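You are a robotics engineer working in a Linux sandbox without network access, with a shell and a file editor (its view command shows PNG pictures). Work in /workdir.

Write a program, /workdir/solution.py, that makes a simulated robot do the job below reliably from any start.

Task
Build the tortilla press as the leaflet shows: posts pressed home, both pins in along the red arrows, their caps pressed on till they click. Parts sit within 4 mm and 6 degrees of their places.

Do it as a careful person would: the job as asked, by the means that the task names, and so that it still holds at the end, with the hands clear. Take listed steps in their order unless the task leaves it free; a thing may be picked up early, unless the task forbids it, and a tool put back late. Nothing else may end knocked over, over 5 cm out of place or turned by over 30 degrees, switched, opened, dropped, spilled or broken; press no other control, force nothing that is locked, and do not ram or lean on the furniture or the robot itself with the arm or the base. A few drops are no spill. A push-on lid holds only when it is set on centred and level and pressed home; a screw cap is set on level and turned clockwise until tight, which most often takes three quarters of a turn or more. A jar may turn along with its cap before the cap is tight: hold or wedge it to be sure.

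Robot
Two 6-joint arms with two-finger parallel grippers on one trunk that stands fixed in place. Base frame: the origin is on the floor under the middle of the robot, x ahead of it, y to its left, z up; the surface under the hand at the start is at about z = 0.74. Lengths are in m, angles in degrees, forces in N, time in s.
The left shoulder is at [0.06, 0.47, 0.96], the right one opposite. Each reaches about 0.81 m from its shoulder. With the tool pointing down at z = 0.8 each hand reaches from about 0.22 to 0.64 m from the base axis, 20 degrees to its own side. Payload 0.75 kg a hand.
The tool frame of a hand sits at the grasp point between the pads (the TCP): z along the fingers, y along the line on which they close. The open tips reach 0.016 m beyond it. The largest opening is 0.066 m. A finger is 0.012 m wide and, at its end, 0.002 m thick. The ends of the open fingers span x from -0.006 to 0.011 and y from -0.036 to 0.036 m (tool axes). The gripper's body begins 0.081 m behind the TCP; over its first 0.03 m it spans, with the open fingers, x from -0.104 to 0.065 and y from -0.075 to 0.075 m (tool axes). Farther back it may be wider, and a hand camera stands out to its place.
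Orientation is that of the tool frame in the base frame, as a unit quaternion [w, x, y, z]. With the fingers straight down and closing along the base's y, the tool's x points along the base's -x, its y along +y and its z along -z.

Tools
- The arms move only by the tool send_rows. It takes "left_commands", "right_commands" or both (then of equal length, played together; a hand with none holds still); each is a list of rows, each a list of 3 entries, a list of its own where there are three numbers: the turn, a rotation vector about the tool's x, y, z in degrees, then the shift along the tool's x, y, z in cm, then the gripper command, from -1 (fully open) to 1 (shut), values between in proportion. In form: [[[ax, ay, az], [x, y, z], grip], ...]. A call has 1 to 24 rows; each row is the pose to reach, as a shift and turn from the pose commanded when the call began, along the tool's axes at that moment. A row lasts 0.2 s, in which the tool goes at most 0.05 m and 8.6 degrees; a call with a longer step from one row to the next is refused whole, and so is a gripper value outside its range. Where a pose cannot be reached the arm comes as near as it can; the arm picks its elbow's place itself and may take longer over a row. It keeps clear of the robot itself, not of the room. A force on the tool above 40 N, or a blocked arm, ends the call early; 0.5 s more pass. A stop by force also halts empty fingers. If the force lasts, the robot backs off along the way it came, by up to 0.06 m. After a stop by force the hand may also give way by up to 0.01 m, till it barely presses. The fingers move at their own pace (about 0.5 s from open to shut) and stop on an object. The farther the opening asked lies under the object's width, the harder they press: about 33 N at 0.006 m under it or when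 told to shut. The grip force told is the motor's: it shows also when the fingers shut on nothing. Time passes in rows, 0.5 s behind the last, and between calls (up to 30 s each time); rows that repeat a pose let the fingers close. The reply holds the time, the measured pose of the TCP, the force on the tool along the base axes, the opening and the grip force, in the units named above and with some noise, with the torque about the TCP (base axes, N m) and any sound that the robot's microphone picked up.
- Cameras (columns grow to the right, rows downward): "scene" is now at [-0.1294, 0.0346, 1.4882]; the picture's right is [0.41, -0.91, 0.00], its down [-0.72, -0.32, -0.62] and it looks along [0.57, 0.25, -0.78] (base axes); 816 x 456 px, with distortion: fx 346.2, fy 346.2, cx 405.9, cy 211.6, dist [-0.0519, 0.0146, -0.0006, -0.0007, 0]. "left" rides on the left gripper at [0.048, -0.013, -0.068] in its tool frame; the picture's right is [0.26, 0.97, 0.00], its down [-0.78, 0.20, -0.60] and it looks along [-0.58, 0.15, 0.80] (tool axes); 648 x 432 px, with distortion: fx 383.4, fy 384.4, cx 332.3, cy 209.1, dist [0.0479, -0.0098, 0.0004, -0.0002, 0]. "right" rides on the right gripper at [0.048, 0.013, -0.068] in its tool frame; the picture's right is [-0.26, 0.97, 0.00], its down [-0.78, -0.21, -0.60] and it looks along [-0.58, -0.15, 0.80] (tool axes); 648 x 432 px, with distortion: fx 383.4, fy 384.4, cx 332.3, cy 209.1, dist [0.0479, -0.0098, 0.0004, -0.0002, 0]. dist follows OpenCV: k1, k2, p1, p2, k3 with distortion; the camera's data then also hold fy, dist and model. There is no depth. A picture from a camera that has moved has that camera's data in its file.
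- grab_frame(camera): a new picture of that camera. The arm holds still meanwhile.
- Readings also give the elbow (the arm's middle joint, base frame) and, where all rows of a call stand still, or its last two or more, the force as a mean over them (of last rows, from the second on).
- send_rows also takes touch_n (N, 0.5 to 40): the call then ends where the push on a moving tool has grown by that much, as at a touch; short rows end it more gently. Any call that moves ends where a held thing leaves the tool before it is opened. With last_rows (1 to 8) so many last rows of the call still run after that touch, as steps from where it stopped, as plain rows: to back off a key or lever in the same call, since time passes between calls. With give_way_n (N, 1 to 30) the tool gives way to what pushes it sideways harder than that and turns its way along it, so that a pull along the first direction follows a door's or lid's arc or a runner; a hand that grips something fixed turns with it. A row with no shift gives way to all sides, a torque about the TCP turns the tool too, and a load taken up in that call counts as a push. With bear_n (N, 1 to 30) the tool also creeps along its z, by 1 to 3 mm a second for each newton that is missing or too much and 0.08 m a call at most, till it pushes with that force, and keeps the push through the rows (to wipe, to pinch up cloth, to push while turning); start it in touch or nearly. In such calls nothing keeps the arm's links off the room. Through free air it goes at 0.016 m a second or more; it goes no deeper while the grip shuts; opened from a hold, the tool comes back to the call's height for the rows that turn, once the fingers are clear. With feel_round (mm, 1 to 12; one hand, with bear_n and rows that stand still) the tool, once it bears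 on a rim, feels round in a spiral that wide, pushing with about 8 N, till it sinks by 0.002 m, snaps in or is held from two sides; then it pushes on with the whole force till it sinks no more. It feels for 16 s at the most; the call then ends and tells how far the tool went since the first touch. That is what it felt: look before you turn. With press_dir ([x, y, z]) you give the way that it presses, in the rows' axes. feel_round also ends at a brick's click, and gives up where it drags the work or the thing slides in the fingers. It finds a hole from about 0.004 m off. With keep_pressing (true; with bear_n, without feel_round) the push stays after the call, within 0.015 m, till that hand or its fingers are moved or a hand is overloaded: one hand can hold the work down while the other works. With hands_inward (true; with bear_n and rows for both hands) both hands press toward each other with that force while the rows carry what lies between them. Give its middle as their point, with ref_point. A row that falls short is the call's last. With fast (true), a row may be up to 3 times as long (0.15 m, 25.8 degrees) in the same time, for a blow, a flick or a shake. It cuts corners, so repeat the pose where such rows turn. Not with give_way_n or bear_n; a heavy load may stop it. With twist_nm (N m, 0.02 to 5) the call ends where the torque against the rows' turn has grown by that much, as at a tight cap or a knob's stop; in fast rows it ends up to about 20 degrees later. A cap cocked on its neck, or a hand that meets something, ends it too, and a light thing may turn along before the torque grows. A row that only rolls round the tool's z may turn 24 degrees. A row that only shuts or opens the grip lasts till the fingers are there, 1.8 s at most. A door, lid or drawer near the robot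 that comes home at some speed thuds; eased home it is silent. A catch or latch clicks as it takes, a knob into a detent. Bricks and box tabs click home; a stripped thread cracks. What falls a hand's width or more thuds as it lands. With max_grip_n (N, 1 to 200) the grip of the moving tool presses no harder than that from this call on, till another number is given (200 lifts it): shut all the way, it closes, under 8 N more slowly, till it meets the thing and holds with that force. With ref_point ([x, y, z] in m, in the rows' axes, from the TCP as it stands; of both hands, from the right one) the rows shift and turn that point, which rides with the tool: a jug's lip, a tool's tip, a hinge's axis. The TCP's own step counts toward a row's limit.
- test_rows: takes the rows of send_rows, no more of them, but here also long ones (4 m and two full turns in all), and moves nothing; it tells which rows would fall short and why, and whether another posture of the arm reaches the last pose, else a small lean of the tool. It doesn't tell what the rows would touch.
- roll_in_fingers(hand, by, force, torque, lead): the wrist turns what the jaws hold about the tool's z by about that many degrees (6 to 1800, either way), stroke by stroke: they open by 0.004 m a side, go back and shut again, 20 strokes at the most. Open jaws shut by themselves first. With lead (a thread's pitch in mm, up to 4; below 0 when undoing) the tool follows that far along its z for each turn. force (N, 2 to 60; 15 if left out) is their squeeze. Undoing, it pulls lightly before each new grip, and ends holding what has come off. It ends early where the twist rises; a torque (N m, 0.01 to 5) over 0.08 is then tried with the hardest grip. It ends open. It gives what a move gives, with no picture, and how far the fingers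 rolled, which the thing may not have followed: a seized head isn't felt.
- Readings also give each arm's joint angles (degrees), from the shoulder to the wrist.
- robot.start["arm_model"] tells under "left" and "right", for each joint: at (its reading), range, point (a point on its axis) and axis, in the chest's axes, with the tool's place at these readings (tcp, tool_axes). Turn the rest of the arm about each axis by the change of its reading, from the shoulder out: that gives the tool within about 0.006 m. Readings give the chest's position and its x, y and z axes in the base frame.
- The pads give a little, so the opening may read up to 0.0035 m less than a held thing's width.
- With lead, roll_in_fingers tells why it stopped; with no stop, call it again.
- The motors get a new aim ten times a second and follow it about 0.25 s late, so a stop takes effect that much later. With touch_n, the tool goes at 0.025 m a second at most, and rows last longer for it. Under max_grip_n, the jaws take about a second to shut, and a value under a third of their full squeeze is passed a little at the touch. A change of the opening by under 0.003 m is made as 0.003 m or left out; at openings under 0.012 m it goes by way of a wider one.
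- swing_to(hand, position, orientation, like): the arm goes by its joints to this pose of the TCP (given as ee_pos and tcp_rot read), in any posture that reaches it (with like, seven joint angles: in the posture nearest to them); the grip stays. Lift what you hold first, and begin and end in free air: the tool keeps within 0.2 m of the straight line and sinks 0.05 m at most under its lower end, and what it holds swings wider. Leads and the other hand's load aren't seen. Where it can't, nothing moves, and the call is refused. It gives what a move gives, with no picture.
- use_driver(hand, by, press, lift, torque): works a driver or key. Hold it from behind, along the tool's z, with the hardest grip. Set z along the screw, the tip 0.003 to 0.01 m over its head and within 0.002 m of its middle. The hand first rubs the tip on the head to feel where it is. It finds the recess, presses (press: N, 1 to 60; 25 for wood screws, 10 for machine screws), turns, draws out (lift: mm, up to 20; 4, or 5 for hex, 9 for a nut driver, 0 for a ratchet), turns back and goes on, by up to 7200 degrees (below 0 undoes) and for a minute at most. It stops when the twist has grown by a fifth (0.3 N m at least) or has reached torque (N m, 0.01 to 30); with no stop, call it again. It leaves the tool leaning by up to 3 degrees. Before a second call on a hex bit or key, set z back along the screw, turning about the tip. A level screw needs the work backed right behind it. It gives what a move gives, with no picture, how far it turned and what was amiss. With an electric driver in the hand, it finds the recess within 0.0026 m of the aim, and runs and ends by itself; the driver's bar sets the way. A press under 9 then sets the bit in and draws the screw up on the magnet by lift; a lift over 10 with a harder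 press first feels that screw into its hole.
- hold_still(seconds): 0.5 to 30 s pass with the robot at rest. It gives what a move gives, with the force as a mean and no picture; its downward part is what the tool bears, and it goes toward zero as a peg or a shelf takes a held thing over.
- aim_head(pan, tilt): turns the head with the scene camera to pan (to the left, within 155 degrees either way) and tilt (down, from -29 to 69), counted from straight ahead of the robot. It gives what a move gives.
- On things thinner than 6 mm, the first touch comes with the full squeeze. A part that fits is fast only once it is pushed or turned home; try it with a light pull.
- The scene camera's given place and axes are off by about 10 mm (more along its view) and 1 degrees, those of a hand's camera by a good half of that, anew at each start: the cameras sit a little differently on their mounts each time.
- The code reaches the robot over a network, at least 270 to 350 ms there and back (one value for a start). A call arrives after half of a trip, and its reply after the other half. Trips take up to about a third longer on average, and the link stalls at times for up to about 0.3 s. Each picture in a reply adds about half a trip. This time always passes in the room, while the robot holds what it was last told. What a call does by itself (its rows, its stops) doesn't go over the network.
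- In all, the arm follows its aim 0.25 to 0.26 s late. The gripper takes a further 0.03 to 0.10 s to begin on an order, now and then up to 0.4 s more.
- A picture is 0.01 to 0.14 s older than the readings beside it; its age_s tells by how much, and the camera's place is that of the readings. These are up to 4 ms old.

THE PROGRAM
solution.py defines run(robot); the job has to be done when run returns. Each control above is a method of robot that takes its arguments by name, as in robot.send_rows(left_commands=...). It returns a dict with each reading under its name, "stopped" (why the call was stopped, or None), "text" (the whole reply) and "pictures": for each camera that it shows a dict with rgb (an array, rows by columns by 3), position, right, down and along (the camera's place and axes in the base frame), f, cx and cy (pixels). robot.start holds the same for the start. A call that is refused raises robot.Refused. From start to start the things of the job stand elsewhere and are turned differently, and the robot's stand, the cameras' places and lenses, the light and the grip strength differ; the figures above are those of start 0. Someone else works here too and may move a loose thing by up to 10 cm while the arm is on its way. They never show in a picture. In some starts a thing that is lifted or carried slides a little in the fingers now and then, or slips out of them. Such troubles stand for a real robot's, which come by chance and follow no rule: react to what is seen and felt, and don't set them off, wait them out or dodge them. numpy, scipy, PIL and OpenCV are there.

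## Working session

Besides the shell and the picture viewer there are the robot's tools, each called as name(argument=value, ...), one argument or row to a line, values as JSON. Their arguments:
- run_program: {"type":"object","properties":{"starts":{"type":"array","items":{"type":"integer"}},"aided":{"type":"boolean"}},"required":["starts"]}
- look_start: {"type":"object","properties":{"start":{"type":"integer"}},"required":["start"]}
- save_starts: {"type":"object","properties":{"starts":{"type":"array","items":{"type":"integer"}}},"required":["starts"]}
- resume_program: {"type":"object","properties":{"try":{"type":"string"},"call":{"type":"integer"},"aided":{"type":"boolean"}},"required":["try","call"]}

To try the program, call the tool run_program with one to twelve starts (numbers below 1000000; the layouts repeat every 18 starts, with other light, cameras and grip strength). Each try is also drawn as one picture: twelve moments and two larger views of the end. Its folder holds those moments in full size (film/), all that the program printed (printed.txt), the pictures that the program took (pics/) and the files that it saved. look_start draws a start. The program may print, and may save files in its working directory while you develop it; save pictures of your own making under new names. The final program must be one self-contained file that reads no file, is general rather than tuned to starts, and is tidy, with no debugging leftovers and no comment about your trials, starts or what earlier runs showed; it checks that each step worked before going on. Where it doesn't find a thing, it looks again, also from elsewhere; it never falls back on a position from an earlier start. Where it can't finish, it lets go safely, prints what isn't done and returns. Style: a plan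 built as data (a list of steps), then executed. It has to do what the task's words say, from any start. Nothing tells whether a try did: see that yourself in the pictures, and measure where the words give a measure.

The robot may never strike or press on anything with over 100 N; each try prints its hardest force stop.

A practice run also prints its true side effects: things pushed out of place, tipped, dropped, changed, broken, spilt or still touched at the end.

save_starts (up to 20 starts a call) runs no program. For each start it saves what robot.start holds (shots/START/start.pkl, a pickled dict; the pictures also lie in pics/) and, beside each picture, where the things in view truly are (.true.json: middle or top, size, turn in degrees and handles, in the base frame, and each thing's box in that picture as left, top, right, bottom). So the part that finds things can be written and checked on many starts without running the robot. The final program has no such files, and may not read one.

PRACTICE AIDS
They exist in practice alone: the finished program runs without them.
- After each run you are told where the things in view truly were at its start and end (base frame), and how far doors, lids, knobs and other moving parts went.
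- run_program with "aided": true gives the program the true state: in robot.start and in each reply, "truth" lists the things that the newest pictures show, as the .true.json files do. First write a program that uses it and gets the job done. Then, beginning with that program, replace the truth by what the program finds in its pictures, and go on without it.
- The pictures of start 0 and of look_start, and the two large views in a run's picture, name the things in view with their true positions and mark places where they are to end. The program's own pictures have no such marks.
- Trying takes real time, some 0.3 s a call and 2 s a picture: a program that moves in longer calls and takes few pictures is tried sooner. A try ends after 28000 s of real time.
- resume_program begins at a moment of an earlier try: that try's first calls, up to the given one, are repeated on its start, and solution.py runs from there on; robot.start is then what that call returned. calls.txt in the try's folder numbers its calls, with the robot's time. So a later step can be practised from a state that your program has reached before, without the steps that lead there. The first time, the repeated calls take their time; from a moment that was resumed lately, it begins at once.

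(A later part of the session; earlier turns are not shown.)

```bash
cd /workdir; cat src/j_handle.py
```

```text
from i_plan import *

# ---------------------------------------------------------------- handling parts

SET_DOWN_COST, PASS_COST = 3.0, 3.5
AJAR = 0.03
BASE_SPOT, BASE_LEEWAY = np.array([0.385, -0.005]), np.array([0.02, 0.03])
WALL_GRASPS = pinches((0, 0, DECK - 0.005), 'x', np.arange(160, 201, 10), 0.007, 0.033)


def nearer_side(point):
    return min(SIDES, key=lambda side: norm(point - shoulder(side)))


def dragged(T, grip, shifts, steps=6):
    """Poses of the base while a point on it is drawn by each of the shifts, and the rest trails along."""
    path = [np.tile(T, (len(shifts), 1, 1))]
    for _ in range(steps):
        point = move(path[-1], grip)
        spin = np.cross(point - path[-1][:, :3, 3], shifts / steps)[:, 2] / (grip[:2] @ grip[:2] + 0.0095)
        path.append(pose(None, point + shifts / steps) @ Rz(np.degrees(spin)) @ pose(None, -point) @ path[-1])


class Handler(Planner):
    """Picks parts up, sets them down, passes them from hand to hand and slides them on the table."""

    def __init__(self, robot):
        super().__init__(robot)
        self.fitted = {}

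    def confirm(self, side, name):
        """Makes sure with the hand's camera that a part is about where it is thought to be."""
        world, kind, picture = self.world, KIT[name], self.snap(side)
        before, parent = world.at(name), world.parent[name]
        parent_seen = parent in FLAT and self.spot(picture, parent)
        seen = self.spot(picture, name)
        if parent is None and (seen is False or seen and kind not in ROUND_PARTS and picture.fits[name].share < 0.7):
            if self.find(picture, name, True):
                seen = True
                world.reframe(name, inv(world.at(name)) @ likest(kind, world.at(name), before))
        if seen is False and not (name in world.slack and parent_seen):
            self.lose_sight(name)
            raise Trouble(f'the {kind} is not where it was')
        distance, degrees = gap(before, world.at(name))
        if distance > 0.015 or degrees > 12:
            raise Trouble(f'the {kind} lies otherwise than expected')

    def lose_sight(self, name):
        """A loose part that isn't where it was thought to be has to be searched for anew."""
        if name not in ('base', *self.fitted.values()) and self.world.parent[name] not in SIDES:
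            self.world.forget(name)

    def close_on(self, side, name, grasp, posture):
        """Goes by way of a posture to a grasp on a thing and shuts the fingers on it."""
        world, G, width = self.world, grasp.poses[0], grasp.widths[0]
        self.set_grip(side, width + OPEN_BY)
        self.go(side, posture)
        self.confirm(side, name)
        self.line(side, world.at(name) @ G @ shift(z=-0.022))
        self.confirm(side, name)
        T = world.at(name) @ G
        self.line(side, T, 0.04, free=False)
        self.settle(side, T, PAD, within=0.0012, tries=2, free=False)
        self.set_grip(side, 0)
        most = 0.0002 if KIT[name] in ROUND_PARTS else 0.005 if name == 'base' else 0.002
        if not -0.004 < self.arms[side].opening - width < most:
            self.back_off(side, width + OPEN_BY)
            self.lose_sight(name)
            raise Trouble(f'the fingers did not close squarely on the {KIT[name]}')

    def hold(self, side, name, grasp):
        """From now on the part rides with the hand, squared up between the pads."""
        T, G, arm = self.world.at(name, side), grasp.poses[0], self.arms[side]
        point = move(T @ G, PAD)
        T = pose(None, point * (1, 0, 1)) @ aligned(T[:3, :3] @ G[:3, 1], Y) @ pose(None, -point) @ T
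        self.world.put(name, T, in_fingers(T, 1.5, 2.5) + spread(0.3, 0.3), side, KIT[name])
        arm.width, arm.weight = arm.opening, WEIGHT.get(KIT[name], 0.0)

    def back_off(self, side, opening):
        self.set_grip(side, opening)
        self.line(side, self.world.at(side) @ shift(z=-0.03), 0.04, free=False)
        self.line(side, shift(z=0.02) @ self.world.at(side), free=False)

    def let_go(self, side, onto=None):
        """Opens the hand on what it holds and draws back."""
        world, arm, name = self.world, self.arms[side], self.world.held(side)
        self.relax(side)
        world.attach(name, onto)
        world.loosen(name, level(world.at(name), 1, 0.7, 0.7, 0.7, world.shape(name).middle))
        arm.weight = 0.0
        self.back_off(side, arm.opening + LET_GO_BY)

    def pick(self, side, name, grasp, frame, posture):
        self.park(OTHER[side])
        self.world.reframe(name, inv(self.world.at(name)) @ frame)
        self.close_on(side, name, grasp, posture)
        self.hold(side, name, grasp)
        self.line(side, shift(z=0.045) @ self.world.at(side), free=False)
        self.look(side, name)

    def set_down(self, side, name, spot, posture):
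        world = self.world
        self.park(OTHER[side])
        self.go(side, posture)
        self.look(side, name)
        T = spot @ inv(world.local[name])
        self.line(side, shift(z=0.006) @ T)
        self.line(side, shift(z=-0.001) @ T, 0.02, free=False, force=(self.arms[side].weight + 1.5) * Z)
        spot = pose(None, (world.at(name) - spot)[:3, 3] * (1, 1, 0)) @ spot
        self.let_go(side)
        world.put(name, spot, level(spot, 2, 3, 0.3, 0.3), None, KIT[name])
        self.confirm(side, name)

    def pass_over(self, giver, name, giver_posture, frame, grasp, posture):
        world, taker = self.world, OTHER[giver]
        self.park(taker)
        self.go(giver, giver_posture)
        self.line(giver, tool_at(giver, giver_posture))
        self.look(giver, name)
        world.reframe(name, frame)
        self.close_on(taker, name, grasp, posture)
        self.hold(taker, name, grasp)
        self.arms[giver].weight = 0.0
        self.set_grip(giver, self.arms[giver].opening + LET_GO_BY)
        self.line(giver, world.at(giver) @ shift(z=-0.05), 0.04)
        self.look(taker, name)

    def transfers(self, name, starts, ends):
        """The cheapest way to change a grasp: cost, the hand and the grasp to begin with, and what to do once it is held."""
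        kind, options = KIT[name], [(np.inf, None, None, None)]
        if kind != 'pin':
            cost, *how = self.by_table(name, starts, ends)
            if how:
                side, g, spot, posture = how
                options.append((cost + SET_DOWN_COST, side, g, lambda side=side: self.set_down(side, name, spot, posture)))
        for side, (held, costs) in starts.items():
            if kind != 'plate' and OTHER[side] in ends:
                cost, *way = self.by_air(name, side, held, costs, ends[OTHER[side]])
                if way:
                    options.append((cost + PASS_COST, side, way[0], lambda side=side, way=way: self.pass_over(side, name, *way[1:])))
        return min(options, key=lambda option: option[0])

    def change_grasp(self, side, name, held, g, how):
        self.world.reframe(name, inv(held.poses[g] @ self.world.local[name]))
        how()

    def pick_for(self, names, ends):
        """Picks up one of the named parts, so that it gets most easily to one of the wanted grasps."""
        grasps = GRASPS[KIT[names[0]]]
        free = [side for side in SIDES if not self.world.held(side)]
        picks = {(name, side): self.picks(side, name, grasps) for name in names for side in free}
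        options = [((choice.costs + ends[side]).min(), name, side, (choice.costs + ends[side]).argmin())
                   for (name, side), choice in picks.items() if side in ends]
        ease = {name: min(picks[name, side].costs.min() for side in free) for name in names}
        name = min(names, key=ease.get)
        if min(options, default=[np.inf])[0] > 5.5:
            if ease[name] > 4.5 and self.draw_in(name):
                return
            cost, side, g, _ = self.transfers(name, {side: (grasps, picks[name, side].costs) for side in free}, ends)
            options.append((cost, name, side, g))
            options += [(picks[name, side].costs.min() + 30, name, side, picks[name, side].costs.argmin()) for side in free]
        cost, name, side, g = min(options, key=lambda option: option[0])
        if np.isfinite(cost):
            self.pick(side, name, grasps.only(g), picks[name, side].frames[g], picks[name, side].postures[g])
        elif not self.make_room(name):
            raise Trouble(f'there is no way to pick up the {KIT[name]}')

    def bring(self, names, place, sides):
        """Gets one of the named parts into one of the hands, held so that it can be set in its place."""
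        world, grasps = self.world, GRASPS[place.kind]
        ends = {side: self.placings(side, names[0], grasps, place).costs for side in sides}
        if not any(np.isfinite(costs).any() for costs in ends.values()):
            raise Trouble(f'the place for the {place.kind} is out of reach')
        for rounds in range(9):
            name = next((name for name in names if world.parent[name] in SIDES), None)
            if not name:
                self.pick_for(names, ends)
                continue
            side, held = world.parent[name], self.holding(world.parent[name])
            choice = self.placings(side, name, held.only(0), place)
            direct = choice.costs[0] if side in sides else np.inf
            if direct > 6 + rounds:
                starts = {side: (held, held.costs)}
                cost, _, g, how = self.transfers(name, starts, ends)
                if not np.isfinite(min(cost, direct)):
                    cost, _, g, how = self.transfers(name, starts, {s: 3 * self.rng.random(len(grasps.costs)) for s in SIDES})
                if cost < direct - rounds:
                    self.change_grasp(side, name, held, g, how)
                    continue
            if np.isfinite(direct):
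                return side, name, choice.postures[0]
        raise Trouble(f'there is no way to get a good hold of the {place.kind}')

    def fingertip_places(self, side, name):
        """Tool poses with the shut pads on top of a lying part, the easiest first, and their costs."""
        T, shape = self.world.at(name), self.world.shape(name)
        size = np.ptp(shape.points, axis=0)
        along, near, azimuth, tilt = grid([0, -0.3, 0.3], [0, 0.009], np.arange(0, 360, 15), [-20, 0, 20, 35, 44, 50])
        points = move(T, shape.middle + along[:, None] * size * (size == size.max()))
        points += near[:, None] * unit(shoulder(side) - points) * (KIT[name] not in ROUND_PARTS)
        points[:, 2] = move(T, shape.points)[:, 2].max() + 0.005 * np.sin(np.radians(abs(tilt)))
        # Only the pads have grip: the hand leans so that they touch, and not the bare side of the fingers.
        touches = pose(None, points) @ Rz(azimuth) @ Ry(180 - tilt) @ Rz(180) @ shift(-PAD[0], 0, -TIP)
        extra = 3 * abs(along) + 200 * near + self.rng.random(len(tilt))
        costs = self.rate(side, np.stack([shift(z=0.04) @ touches, touches]), [[AJAR], [0]], self.around(name), extra, len(tilt))[0]
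        best = np.argsort(costs)[:min(30, np.isfinite(costs).sum())]
        return touches[best], extra[best]

    def useful_shifts(self, side, name):
        """Shifts by which a part can slide on the table, and how hard it would then be to pick up."""
        T, shape = self.world.at(name), self.world.shape(name)
        middle, obstacles = move(T, shape.middle), self.around(name)
        heading, length = grid(np.arange(0, 360, 15), [0.04, 0.08, 0.13])
        shifts = move(Rz(heading), X) * length[:, None]
        room = np.array([clearance([(pose(None, share * shifts) @ T, shape)], obstacles, False) for share in np.linspace(0, 1, 9)])
        inside = self.inside_edge(middle + shifts)
        fine = (room[1:] > np.minimum(room[0] - 0.002, 0.006)).all(0) & (inside > min(self.inside_edge(middle) - 0.001, 0.025))
        costs = 25 * np.clip(norm((middle + shifts - shoulder(side))[:, :2], axis=1) - 0.5, 0, None) + 8 * length
        costs += 80 * np.clip(0.03 - room[-1], 0, None) + 40 * np.clip(0.04 - inside, 0, None)
        picks = [min(self.picks(side, name, GRASPS[KIT[name]], pose(None, 0.85 * v) @ T).costs.min(), 6) for v in shifts[fine]]
        return shifts[fine], costs[fine] + picks

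    def draw_in(self, name):
        """Slides a part that lies too far off or too close to others, with a fingertip on its top."""
        world, shape, T = self.world, self.world.shape(name), self.world.at(name)
        options = []
        for side in [side for side in SIDES if not world.held(side) and world.parent[name] is None]:
            touches, awkward = self.fingertip_places(side, name)
            shifts, costs = self.useful_shifts(side, name) if len(touches) else ((), ())
            if len(shifts):
                t, s = grid(range(len(touches)), range(len(shifts)))
                stops = np.stack([shift(z=0.04) @ touches[t]] + [pose(None, share * shifts[s]) @ touches[t] for share in (0, 0.5, 1)])
                costs, postures = self.rate(side, stops, [[AJAR], [0], [0], [0]], self.around(name), awkward[t] + costs[s])
                i = costs.argmin()
                options.append((costs[i], side, touches[t[i]], shifts[s[i]], postures[i]))
        cost, *how = min(options, key=lambda option: option[0], default=[np.inf])
        if not np.isfinite(cost):
            return False
        side, touch, way, posture = how
        self.park(OTHER[side])
        self.set_grip(side, AJAR)
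        self.go(side, posture)
        self.confirm(side, name)
        self.set_grip(side, 0)
        touch = pose(None, move(world.at(name), shape.middle) - move(T, shape.middle)) @ touch
        self.line(side, shift(z=0.005) @ touch)
        self.settle(side, shift(z=0.005) @ touch, within=0.0015, tries=2)
        self.line(side, touch, free=False, force=8 * Z)
        self.line(side, pose(None, way) @ touch, 0.04, free=False, force=8 * Z - 4 * unit(way))
        self.line(side, shift(z=0.05) @ world.at(side), free=False)
        self.set_grip(side, AJAR)
        T = pose(None, 0.85 * way) @ world.at(name)
        world.put(name, T, level(T, 12, 10, 0.3, 0.3, shape.middle), None, KIT[name])
        picture = self.snap(side)
        if not (self.spot(picture, name) and picture.fits[name].share > 0.75 or self.find(picture, name, True)):
            self.lose_sight(name)
            raise Trouble(f'the {KIT[name]} did not come along')
        return True

    # -- bringing the base to where both hands reach all round it

    def base_cost(self, T):
        spot = np.array([max(BASE_SPOT[0], self.table[0, 0] + 0.118), BASE_SPOT[1]])
        return np.sum(((T[..., :2, 3] - spot) / BASE_LEEWAY) ** 2, -1) + (T[..., 0, 0] / 0.18) ** 2

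    def loose_posts(self):
        return [name for name in self.world.kind if 'post' in name and self.world.parent[name] is None]

    def base_grips(self):
        """Ways to hold the base: by the wall between two empty sockets, or by a post that stands in it."""
        world, grips = self.world, []
        for y in (-SOCKET_Y, SOCKET_Y):
            posts = [name for name in world.riders('base') if 'post' in name and world.local[name][1, 3] * y > 0]
            grips += [(name, world.local[name], GRASPS[KIT[name]]) for name in posts] or [('base', shift(y=y), WALL_GRASPS)]
        return [(name, T[:3, 3], grasps._replace(poses=T @ grasps.poses)) for name, T, grasps in grips]

    def best_slide(self, rating, ignore=()):
        """The slide of the base that is rated best: its cost, its path, the hand, the grasp and the first posture."""
        world, shape = self.world, SHAPES['base']
        T, obstacles = world.at('base'), self.bodies(['base', *world.riders('base'), *ignore, *SIDES])
        posts = [(world.at(name), world.shape(name)) for name in self.loose_posts() if name not in ignore]
        shifts = np.c_[tuple(grid(np.arange(-0.18, 0.1, 0.015), np.arange(-0.12, 0.121, 0.015), [0]))]
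        options, now = [], rating(T[None])[0]
        for name, point, grasps in self.base_grips():
            paths = dragged(T, point, shifts)
            costs = rating(paths[-1]) + 10 * norm(shifts, axis=1)
            some = np.flatnonzero((costs < now - 1.5) & (paths[-1, :, 0, 3] > min(T[0, 3], self.table[0, 0] + 0.11)))
            for bodies, wanted in [(obstacles, 0.012)] + [([post], 0.032) for post in posts]:
                if len(some):
                    room = np.array([clearance([(path[some], shape)], bodies, False) for path in paths])
                    some = some[(room[1:] > np.minimum(room[0] - 0.001, wanted)).all(0)]
            options += [(costs[i], paths[:, i], name, grasps) for i in some[np.argsort(costs[some])][:40:4]]
        for cost, path, name, grasps in sorted(options, key=lambda option: option[0]):
            def stops(at):
                end = path[-1] @ inv(T) @ at
                return np.concatenate([pick_stops(at)[:3], [end, end @ shift(z=-0.03)]])

            around = self.bodies([name, *ignore, *SIDES])
            choices = {side: self.choose(side, T[None], grasps, stops, [OPEN_BY] * 5, around) for side in SIDES if not world.held(side)}
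            side = min(choices, key=lambda side: choices[side].costs.min())
            g = choices[side].costs.argmin()
            if choices[side].costs[g] < 6:
                return cost, path, side, grasps.only(g), choices[side].postures[g]
        return (now,)

    def set_aside(self, name, keep_off):
        grasps = GRASPS[KIT[name]]
        anyhow = {side: grasps.costs for side in SIDES}
        if self.world.parent[name] not in SIDES:
            self.pick_for([name], anyhow)
        side = self.world.parent[name]
        if side in SIDES:
            held = self.holding(side)
            _, *how = self.by_table(name, {side: (held, held.costs)}, anyhow, keep_off)
            if not how:
                raise Trouble(f'there is no room to set the {KIT[name]} aside')
            self.change_grasp(side, name, held, how[1], lambda: self.set_down(side, name, *how[2:]))

    def slide_base(self, path, side, grasp, posture):
        world = self.world
        self.park(OTHER[side])
        self.close_on(side, 'base', grasp, posture)
        G = world.at(side, 'base')
        drag = -7 * unit((path[-1] @ G - path[0] @ G)[:3, 3])
        self.line(side, path[-1] @ G, 0.04, free=False, force=drag, via=path[1:-1] @ G)
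        self.relax(side)
        T = world.at(side) @ inv(G)
        T = shift(T[0, 3], T[1, 3], TABLE) @ Rz(np.degrees(np.arctan2(T[1, 0], T[0, 0])))
        world.put('base', T, level(T, 3, 3, 0.3, 0.1, G[:3, 3]), None, 'base')
        self.back_off(side, grasp.widths[0] + LET_GO_BY)
        self.look(side, 'base')
        self.take_stock()

    def centre_base(self, bearable=2.5):
        world = self.world
        for _ in range(6):
            if self.base_cost(world.at('base')) < bearable:
                return
            self.find_missing()
            cost, *slide = self.best_slide(self.base_cost)
            loose = self.loose_posts()
            free_cost, *free_slide = self.best_slide(self.base_cost, loose)
            if free_cost < cost - 3:
                swept = [(T, SHAPES['base']) for T in free_slide[0]]
                self.set_aside(min(loose, key=lambda name: clearance([(world.at(name)[None], world.shape(name))], swept, False)), swept)
            elif slide:
                self.slide_base(*slide)
            else:
                return

    def make_room(self, name):
        """Slides the base away from a part that can't be got at beside it. Gives whether it did."""
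        part = [(self.world.at(name), self.world.shape(name))]
        _, *slide = self.best_slide(lambda T: -200 * clearance([(T, SHAPES['base'])], part, False))
        if slide:
            self.slide_base(*slide)
        return bool(slide)
```

```bash
cd /workdir; cat src/k_build.py src/l_job.py
```

```text
from j_handle import *

# ---------------------------------------------------------------- building the press

FORCES = (8, 14, 20, 26, 32, 37)
LAID = ('plate', 'lever')
PIN_STAGES = (0.070, 0.051, 0.033, 0.018, 0.003)
LIGHT_GRIP, FIRM_GRIP = 8, 16
NUDGES = 0.0015 * np.array([(0, 0), (0, 0), (1, 0), (-1, 0), (0, 1), (0, -1)])


def nudges(place):
    """Small shifts across the way in, to try one after the other."""
    return NUDGES @ np.array([np.cross(place.way, Y), Y]) * (place.kind not in LAID)


class Builder(Handler):
    """Sets the parts in their places and checks each."""

    def __init__(self, robot):
        super().__init__(robot)
        self.at_work, self.entered = None, False

    def standing(self, name, place):
        """How far a part is short of its place along the way in, how far aside, and by how many degrees it is turned."""
        T = self.world.at(name, 'base')
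        goal = nearest_goal(place, T)
        miss = move(goal, place.lead) - move(T, place.lead)
        return miss @ place.way, norm(miss - (miss @ place.way) * place.way), gap(T, goal)[1]

    def started(self, name, place):
        out, aside, degrees = self.standing(name, place)
        return -0.008 < out < place.stroke - 0.003 and aside < (0.005 if 'post' in place.kind else 0.012) and degrees < 10

    def in_line(self, name, place, out, aside=np.zeros(3)):
        """The part's pose on the base, in line with its place and that far short of it."""
        return pose(None, aside - out * place.way) @ nearest_goal(place, self.world.at(name, 'base'))

    def tool_for(self, name, place, out, aside=np.zeros(3)):
        return self.world.at('base') @ self.in_line(name, place, out, aside) @ inv(self.world.local[name])

    def way(self, place):
        return self.world.at('base')[:3, :3] @ place.way

    def posts(self):
        return [name for name in self.fitted.values() if 'post' in name]

    def seat(self, name, place, out, doubt, slack):
        """Notes that a part is led by its hole or socket; the doubt and the slack along it are in mm."""
        world, along = self.world, abs(place.way)
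        world.put(name, self.in_line(name, place, out), spread(0.3 + doubt * along, 0.5), 'base', place.kind)
        world.slack[name] = spread(slack * along, 0)

    # -- watching a part go in

    def neighbours(self, name, place):
        """The base and the parts on it that stand near a place."""
        world, point = self.world, move(place.goal, place.lead)
        return ['base'] + [other for other in world.riders('base') if other != name and
                           outside(move(inv(world.local[other]), point), world.shape(other).solids) < 0.07]

    def inspect(self, cameras, name, place):
        """Looks at a part and at where it belongs."""
        pictures = [self.snap(camera) for camera in cameras]
        seen = {other: [self.spot(picture, other) for picture in pictures] for other in self.neighbours(name, place) + [name]}
        if False in seen['base'] and not any(True in seen[other] for other in seen if other == 'base' or other in self.posts()):
            raise Trouble('the base is not where it was')
        if False in seen[name] and True not in seen[name]:
            self.lose_sight(name)
            raise Trouble(f'the {place.kind} is not where it should be')

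    def jostled(self, name):
        """After a touch, the base may have shifted and the part slid in the fingers."""
        world = self.world
        world.loosen('base', level(world.at('base'), 0.4, 0.2))
        world.loosen(name, in_fingers(world.local[name], 0.6, 1.2))

    def watch(self, side, name, place):
        """Brings the free hand's camera to where it tells most about how the part stands. Gives the cameras to look with."""
        world, other = self.world, OTHER[side]
        if world.held(other):
            return [side]
        home = self.tool_for(name, place, 0)
        stops = np.array([self.tool_for(name, place, place.stroke / 2), home, home @ shift(z=-0.03), shift(z=0.02) @ home @ shift(z=-0.03)])
        keep_off = [body for q in joints_near(side, stops, world.joints(side)) if np.isfinite(q).all() for body in arm_bodies(side, q, 0.05)]
        mouth = move(world.at('base') @ place.goal, place.lead) - 1.15 * place.stroke * self.way(place)
        groups = [[name], [n for n in self.neighbours(name, place) if n == 'base' or n in self.posts()]]
        to_mouth = adjoint(pose(None, -mouth) @ world.at(name))
        known = to_mouth @ world.doubt(name, 'base') @ to_mouth.T + spread(0.2, 0.2)
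        if self.arms[other].opening < WIDEST - 0.003:
            self.set_grip(other, WIDEST)
        return [other, side] if self.take_view(other, mouth, groups, keep_off=keep_off, known=known) else [side]

    def line_up(self, side, name, place, out, cameras, aside=np.zeros(3)):
        world = self.world
        for _ in range(3):
            self.inspect(cameras, name, place)
            T = self.tool_for(name, place, out, aside)
            distance, degrees = gap(world.at(side), T)
            far = distance > 0.004 or degrees > 2
            if far:
                self.line(side, T, 0.04)
            self.settle(side, T, move(world.local[name], place.lead), self.way(place))
            if not far:
                return

    # -- the stages of setting a part in

    def offer(self, names, place, sides):
        """Fetches a part and holds it just short of its place."""
        side, name, posture = self.bring(names, place, sides)
        self.park(OTHER[side])
        self.go(side, posture)
        self.inspect([side], name, place)
        self.at_work, self.entered = (side, name, place), False
        self.line(side, self.tool_for(name, place, place.stroke + 0.008))
        if place.kind in ROUND_PARTS:
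            self.inspect(self.watch(side, name, place)[:1], name, place)
        return side, name, self.watch(side, name, place)

    def take_hold(self, name, sides, costs=0.0, push=np.zeros(3)):
        """Shuts one of the hands on a part that is on the base, with room to push it that far. Gives hand and grasp."""
        world, grasps, T = self.world, GRASPS[KIT[name]], self.world.at(name)
        frames = T @ SPINS if KIT[name] in ROUND_PARTS else T[None]
        free = [side for side in SIDES if not world.held(side)]
        choices = {side: self.choose(side, frames, grasps, lambda at: np.concatenate([pick_stops(at)[:3], [pose(None, push) @ at]]),
                                     [OPEN_BY] * 3 + [LET_GO_BY], self.bodies([name, *free]), costs) for side in sides if side in free}
        side = min(choices, key=lambda side: choices[side].costs.min(), default=None)
        if not side or not np.isfinite(choices[side].costs.min()):
            raise NoWay(f'there is no way to take hold of the {KIT[name]} on the base')
        g = choices[side].costs.argmin()
        self.park(OTHER[side])
        world.reframe(name, inv(T) @ frames[choices[side].frames[g]])
        self.close_on(side, name, grasps.only(g), choices[side].postures[g])
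        return side, grasps.only(g)

    def regrip(self, name, place, sides):
        grasps, push = GRASPS[place.kind], max(self.standing(name, place)[0] - 0.002, 0) * self.way(place)
        costs = slant(grasps, place) + pressing(place, pose(None, push) @ self.world.at(name) @ grasps.poses)
        side, grasp = self.take_hold(name, sides, costs + 0.4 * self.rng.random(len(grasps.costs)), push)
        self.hold(side, name, grasp)
        return side

    def begin(self, place, sides=tuple(SIDES)):
        """Gets a part into a hand at its place, newly offered or taken hold of again. Gives hand, part and cameras."""
        world = self.world
        names = [name for name, kind in KIT.items() if kind == place.kind and name not in self.fitted.values()]
        self.take_stock()
        self.find_missing()
        for name in names:
            if world.parent[name] not in SIDES and self.started(name, place):
                side = self.regrip(name, place, sides)
                self.at_work, self.entered = (side, name, place), True
                return side, name, self.watch(side, name, place)
        self.centre_base(9)
        return self.offer(names, place, sides)

    def advance(self, side, name, place, out, force=1.0, aside=np.zeros(3), sway=0.0):
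        """Moves a part along the way in, swaying from side to side if it has to find a slot. Gives the force it meets."""
        depths = np.linspace(self.standing(name, place)[0], out, 7)[1:-1] if sway else ()
        via = [self.tool_for(name, place, depth, (-1) ** i * sway * X) for i, depth in enumerate(depths)]
        self.line(side, self.tool_for(name, place, out, aside), 0.01 if sway else 0.025, via, free=False, force=-force * self.way(place))
        self.jostled(name)
        return -self.arms[side].force @ self.way(place) * (self.standing(name, place)[0] > out + 0.0005)

    def enter(self, side, name, place, cameras):
        """Gets the leading end of the part into its opening. Gives the cameras that now watch it."""
        for attempt, aside in enumerate(nudges(place)):
            if self.entered:
                break
            if attempt % 2:
                cameras = self.watch(side, name, place) if not self.world.held(OTHER[side]) else cameras
            self.line_up(side, name, place, place.stroke + 0.0035, cameras, aside)
            if place.kind != 'pin' or self.advance(side, name, place, place.stroke - 0.004, 0.5, aside) < 6:
                sway = min(0.001 * (attempt + 1), 0.0025) * (place.kind in LAID)
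                self.advance(side, name, place, place.stroke - 0.009, 0.5, aside, sway)
            self.inspect(cameras, name, place)
            self.entered = self.standing(name, place)[0] < place.stroke - 0.0045
            if not self.entered:
                self.line(side, pose(None, -0.006 * self.way(place)) @ self.world.at(side), free=False)
                self.jostled(name)
        if not self.entered:
            raise Trouble(f'the {place.kind} does not go in')
        return cameras

    def press(self, *work):
        """Presses parts toward their places, harder each time, till something snaps home. Gives whether it did."""
        for force in FORCES:
            snapped = 'snap' in self.heard
            self.push({side: (self.tool_for(name, place, self.standing(name, place)[0]), -force * self.way(place))
                       for side, name, place in work})
            if snapped:
                break
        self.relax(*[side for side, _, _ in work])
        return 'snap' in self.heard

    def leave(self, side, name, place):
        """Lets go of a part that is in its opening."""
        out = self.standing(name, place)[0]
        self.let_go(side, 'base')
        if place.kind not in LAID:
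            self.seat(name, place, out, 2, 12 if place.kind == 'pin' else 4)

    def finish(self, label, cameras, short):
        """Lets go and checks that the part sits in its place."""
        (side, name, place), self.at_work = self.at_work, None
        self.leave(side, name, place)
        self.inspect(cameras, name, place)
        out, aside, degrees = self.standing(name, place)
        if out > short or aside > 0.0022 or degrees > 4:
            raise Trouble(f'the {place.kind} is {1000 * out:.1f} mm short of its place and {1000 * aside:.1f} mm aside')
        self.fitted[label] = name

    # -- the steps of the leaflet

    def fit_post(self, label, places):
        """Presses a post into whichever of two sockets is empty and harder to get at."""
        world = self.world
        empty = [place for place in places if not any(self.started(name, place) for name in self.posts())]
        loose = [world.at(name)[:3, 3] for name in world.kind if KIT[name] == places[0].kind and world.parent[name] is None]
        begun = [place for place in empty for name in world.kind if KIT[name] == place.kind and self.started(name, place)]
        source = shoulder(nearer_side(np.mean(loose or [-Y], 0)))
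        place = max(begun or empty, key=lambda place: abs((world.at('base') @ place.goal)[1, 3] - source[1]))
        self.heard *= bool(begun)
        side, name, cameras = self.begin(place)
        cameras = self.enter(side, name, place, cameras)
        self.advance(side, name, place, 0)
        snapped = self.press((side, name, place))
        self.finish(label, cameras, 0.003 if snapped else 0.0005)
        self.seat(name, place, 0, 0, 0)

    def lay(self, label, place):
        """Lays the plate or the lever down with its end between two posts."""
        side, name, cameras = self.begin(place)
        cameras = self.enter(side, name, place, cameras)
        self.advance(side, name, place, 0.004, 0)
        self.inspect(cameras, name, place)
        self.settle(side, self.tool_for(name, place, 0.004), move(self.world.local[name], place.lead), Z, tries=3, free=False)
        self.advance(side, name, place, -0.001, self.arms[side].weight + 1.5)
        self.finish(label, cameras, 0.002)
        self.world.slack[name] = spread(np.array([0.5, 1.5, 0.3]), np.array([0.3, 0.3, 0.7]))

    def steady(self, side, place):
        """Holds the post at the far end of a pin's way, so that the base stays put. Gives whether it can."""
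        far_end = move(place.goal, place.lead)
        try:
            self.take_hold(min(self.posts(), key=lambda name: norm(self.world.local[name][:3, 3] - far_end)), [side])
        except NoWay:
            return False
        return True

    def fit_pin(self, label, place):
        """Slides a pin through in a light grip, so that it lines itself up. If it sticks, the other hand holds the press."""
        side, name, cameras = self.begin(place)
        stuck, steadied = 2 * self.entered, False
        cameras = self.enter(side, name, place, cameras)
        for attempt, aside in enumerate(nudges(place)):
            if stuck + attempt >= 2 and not steadied:
                steadied = self.steady(OTHER[side], place)
            self.set_grip(side, 0, FIRM_GRIP if steadied else LIGHT_GRIP)
            stages = [out for out in PIN_STAGES if out < self.standing(name, place)[0] - 0.003]
            if all(self.advance(side, name, place, out, 1.5, aside) < (14 if steadied else 7) for out in stages):
                break
            self.advance(side, name, place, self.standing(name, place)[0] + 0.004, 0)
            self.inspect(cameras, name, place)
        if steadied:
            self.back_off(OTHER[side], self.arms[OTHER[side]].opening + LET_GO_BY)
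        self.finish(label, cameras, 0.009)

    def fit_cap(self, label, place, pin_label, pin_place):
        """Presses a cap on with one hand while the other backs the pin's head."""
        world, pin = self.world, self.fitted[pin_label]
        side, name, cameras = self.begin(place, [nearer_side(move(world.at('base'), X))])
        if not self.entered:
            self.heard = ''
            self.line_up(side, name, place, place.stroke + 0.005, cameras)
        backer = self.regrip(pin, pin_place, [OTHER[side]])
        self.arms[backer].weight = 0.0
        self.advance(backer, pin, pin_place, 0, 2)
        self.enter(side, name, place, [side, backer])
        self.advance(side, name, place, 0.002)
        if not self.press((side, name, place), (backer, pin, pin_place)):
            raise Trouble('the cap did not click')
        world.loosen('base', level(world.at('base'), 2, 1))
        self.fitted[label], self.at_work = name, None
        self.leave(side, name, place)
        self.push_home(backer, pin, pin_place)

    def push_home(self, side, pin, place):
        """A capped pin has some play along its holes: this leaves its head against the post."""
        self.advance(side, pin, place, -0.001, 2)
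        self.leave(side, pin, place)

    def check_press(self, places):
        """Looks the finished press over from both sides."""
        world, seen = self.world, {}
        self.take_stock()
        for side in SIDES:
            self.set_grip(side, WIDEST)
            if self.take_view(side, move(world.at('base'), 0.06 * Z), [self.posts()], (0.3, 0.36)):
                for name, there in self.look(side, 'base', *self.fitted.values()).items():
                    seen.setdefault(name, []).append(there)
            self.park(side)
        for label, name in self.fitted.items():
            place = min((place for place in places if place.kind == KIT[name]), key=lambda place: self.standing(name, place)[1])
            out, aside, degrees = self.standing(name, place)
            if place.kind == 'pin' and out > 0.0025:
                self.push_home(self.regrip(name, place, SIDES), name, place)
                raise Trouble(f'the {label} had to be pushed home')
            if True not in seen.get(name, []) or np.hypot(out, aside) > 0.004 or degrees > 6:
                raise Trouble(f'the {label} is not seen in its place')

    # -- mishaps

    def recover(self):
        """After a mishap: what is in its opening is let go there, what isn't is drawn back, and so are empty hands."""
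        world = self.world
        for side in SIDES:
            name = world.held(side)
            if name in self.fitted.values():
                self.let_go(side, 'base')
            elif not name and clearance(self.moving(side, world.joints(side)[None]), self.bodies([side]))[0] < 0.012:
                self.back_off(side, min(self.arms[side].opening + LET_GO_BY, WIDEST))
        if self.at_work:
            (side, name, place), self.at_work = self.at_work, None
            if world.held(side) != name:
                self.back_off(side, 0.03)
            elif self.entered and place.kind not in LAID:
                self.leave(side, name, place)
            else:
                back = max(place.stroke + 0.012 - self.standing(name, place)[0], 0.012)
                self.line(side, pose(None, -back * self.way(place)) @ world.at(side), free=False)

    def empty_hand(self, side):
        """Sets down what a hand still holds, and takes the hand out of the way."""
        if self.world.held(side):
            self.set_aside(self.world.held(side), ())
        self.park(side)
from k_build import *

# ---------------------------------------------------------------- the job


def sockets(kind, y):
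    return [Place(kind, shift(x, y, DECK), -Z, TENON, (0, 0, -TENON)) for x in (-SOCKET_X, SOCKET_X)]


def hinge(kind, y):
    """The places of the pin and of its cap at a pair of posts."""
    head = shift(-SOCKET_X - 0.01, y, DECK + POST_HOLE[kind])
    return Place('pin', head, X, SHAFT, (SHAFT, 0, 0)), Place('cap', head @ shift(SHAFT - 0.015), -X, 0.015, (0, 0, 0))


SHORT_SOCKETS, TALL_SOCKETS = sockets('short post', SOCKET_Y), sockets('tall post', -SOCKET_Y)
PLATE = Place('plate', shift(z=DECK), -Z, 0.028, (0, SOCKET_Y, 0.02))
LEVER = Place('lever', shift(0, -SOCKET_Y, DECK + RIB_TOP), -Z, 0.028, (0, 0, 0.011))
PLATE_PIN, PLATE_CAP = hinge('short post', SOCKET_Y)
LEVER_PIN, LEVER_CAP = hinge('tall post', -SOCKET_Y)
PLACES = [*SHORT_SOCKETS, *TALL_SOCKETS, PLATE, LEVER, PLATE_PIN, PLATE_CAP, LEVER_PIN, LEVER_CAP]

PLAN = [
    ('find the kit', lambda builder, _: builder.survey()),
    ('bring the base within reach', lambda builder, _: builder.centre_base()),
    ('first short post', Builder.fit_post, SHORT_SOCKETS),
    ('second short post', Builder.fit_post, SHORT_SOCKETS),
    ('first tall post', Builder.fit_post, TALL_SOCKETS),
    ('second tall post', Builder.fit_post, TALL_SOCKETS),
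    ('plate', Builder.lay, PLATE),
    ('plate pin', Builder.fit_pin, PLATE_PIN),
    ('plate cap', Builder.fit_cap, PLATE_CAP, 'plate pin', PLATE_PIN),
    ('lever', Builder.lay, LEVER),
    ('lever pin', Builder.fit_pin, LEVER_PIN),
    ('lever cap', Builder.fit_cap, LEVER_CAP, 'lever pin', LEVER_PIN),
    ('look the press over', lambda builder, _: builder.check_press(PLACES)),
]
TRIES = 7


def carry_out(builder, label, action, *arguments):
    """Tries a step until it has worked, or too often."""
    for attempt in range(TRIES):
        try:
            if attempt:
                builder.recover()
            action(builder, label, *arguments)
            return True
        except Exception as trouble:
            print(f'{label}: {trouble}')
    return False


def build(builder, steps):
    for done, step in enumerate(steps):
        if not carry_out(builder, *step):
            carry_out(builder, 'let go', lambda builder, _: builder.recover())
            for side in SIDES:
                carry_out(builder, 'clear the hands', lambda builder, _: builder.empty_hand(side))
            print('Not done:', ', '.join(label for label, *_ in steps[done:]))
            return
    print('The press is built.')


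def run(robot):
    build(Builder(robot), PLAN)
```

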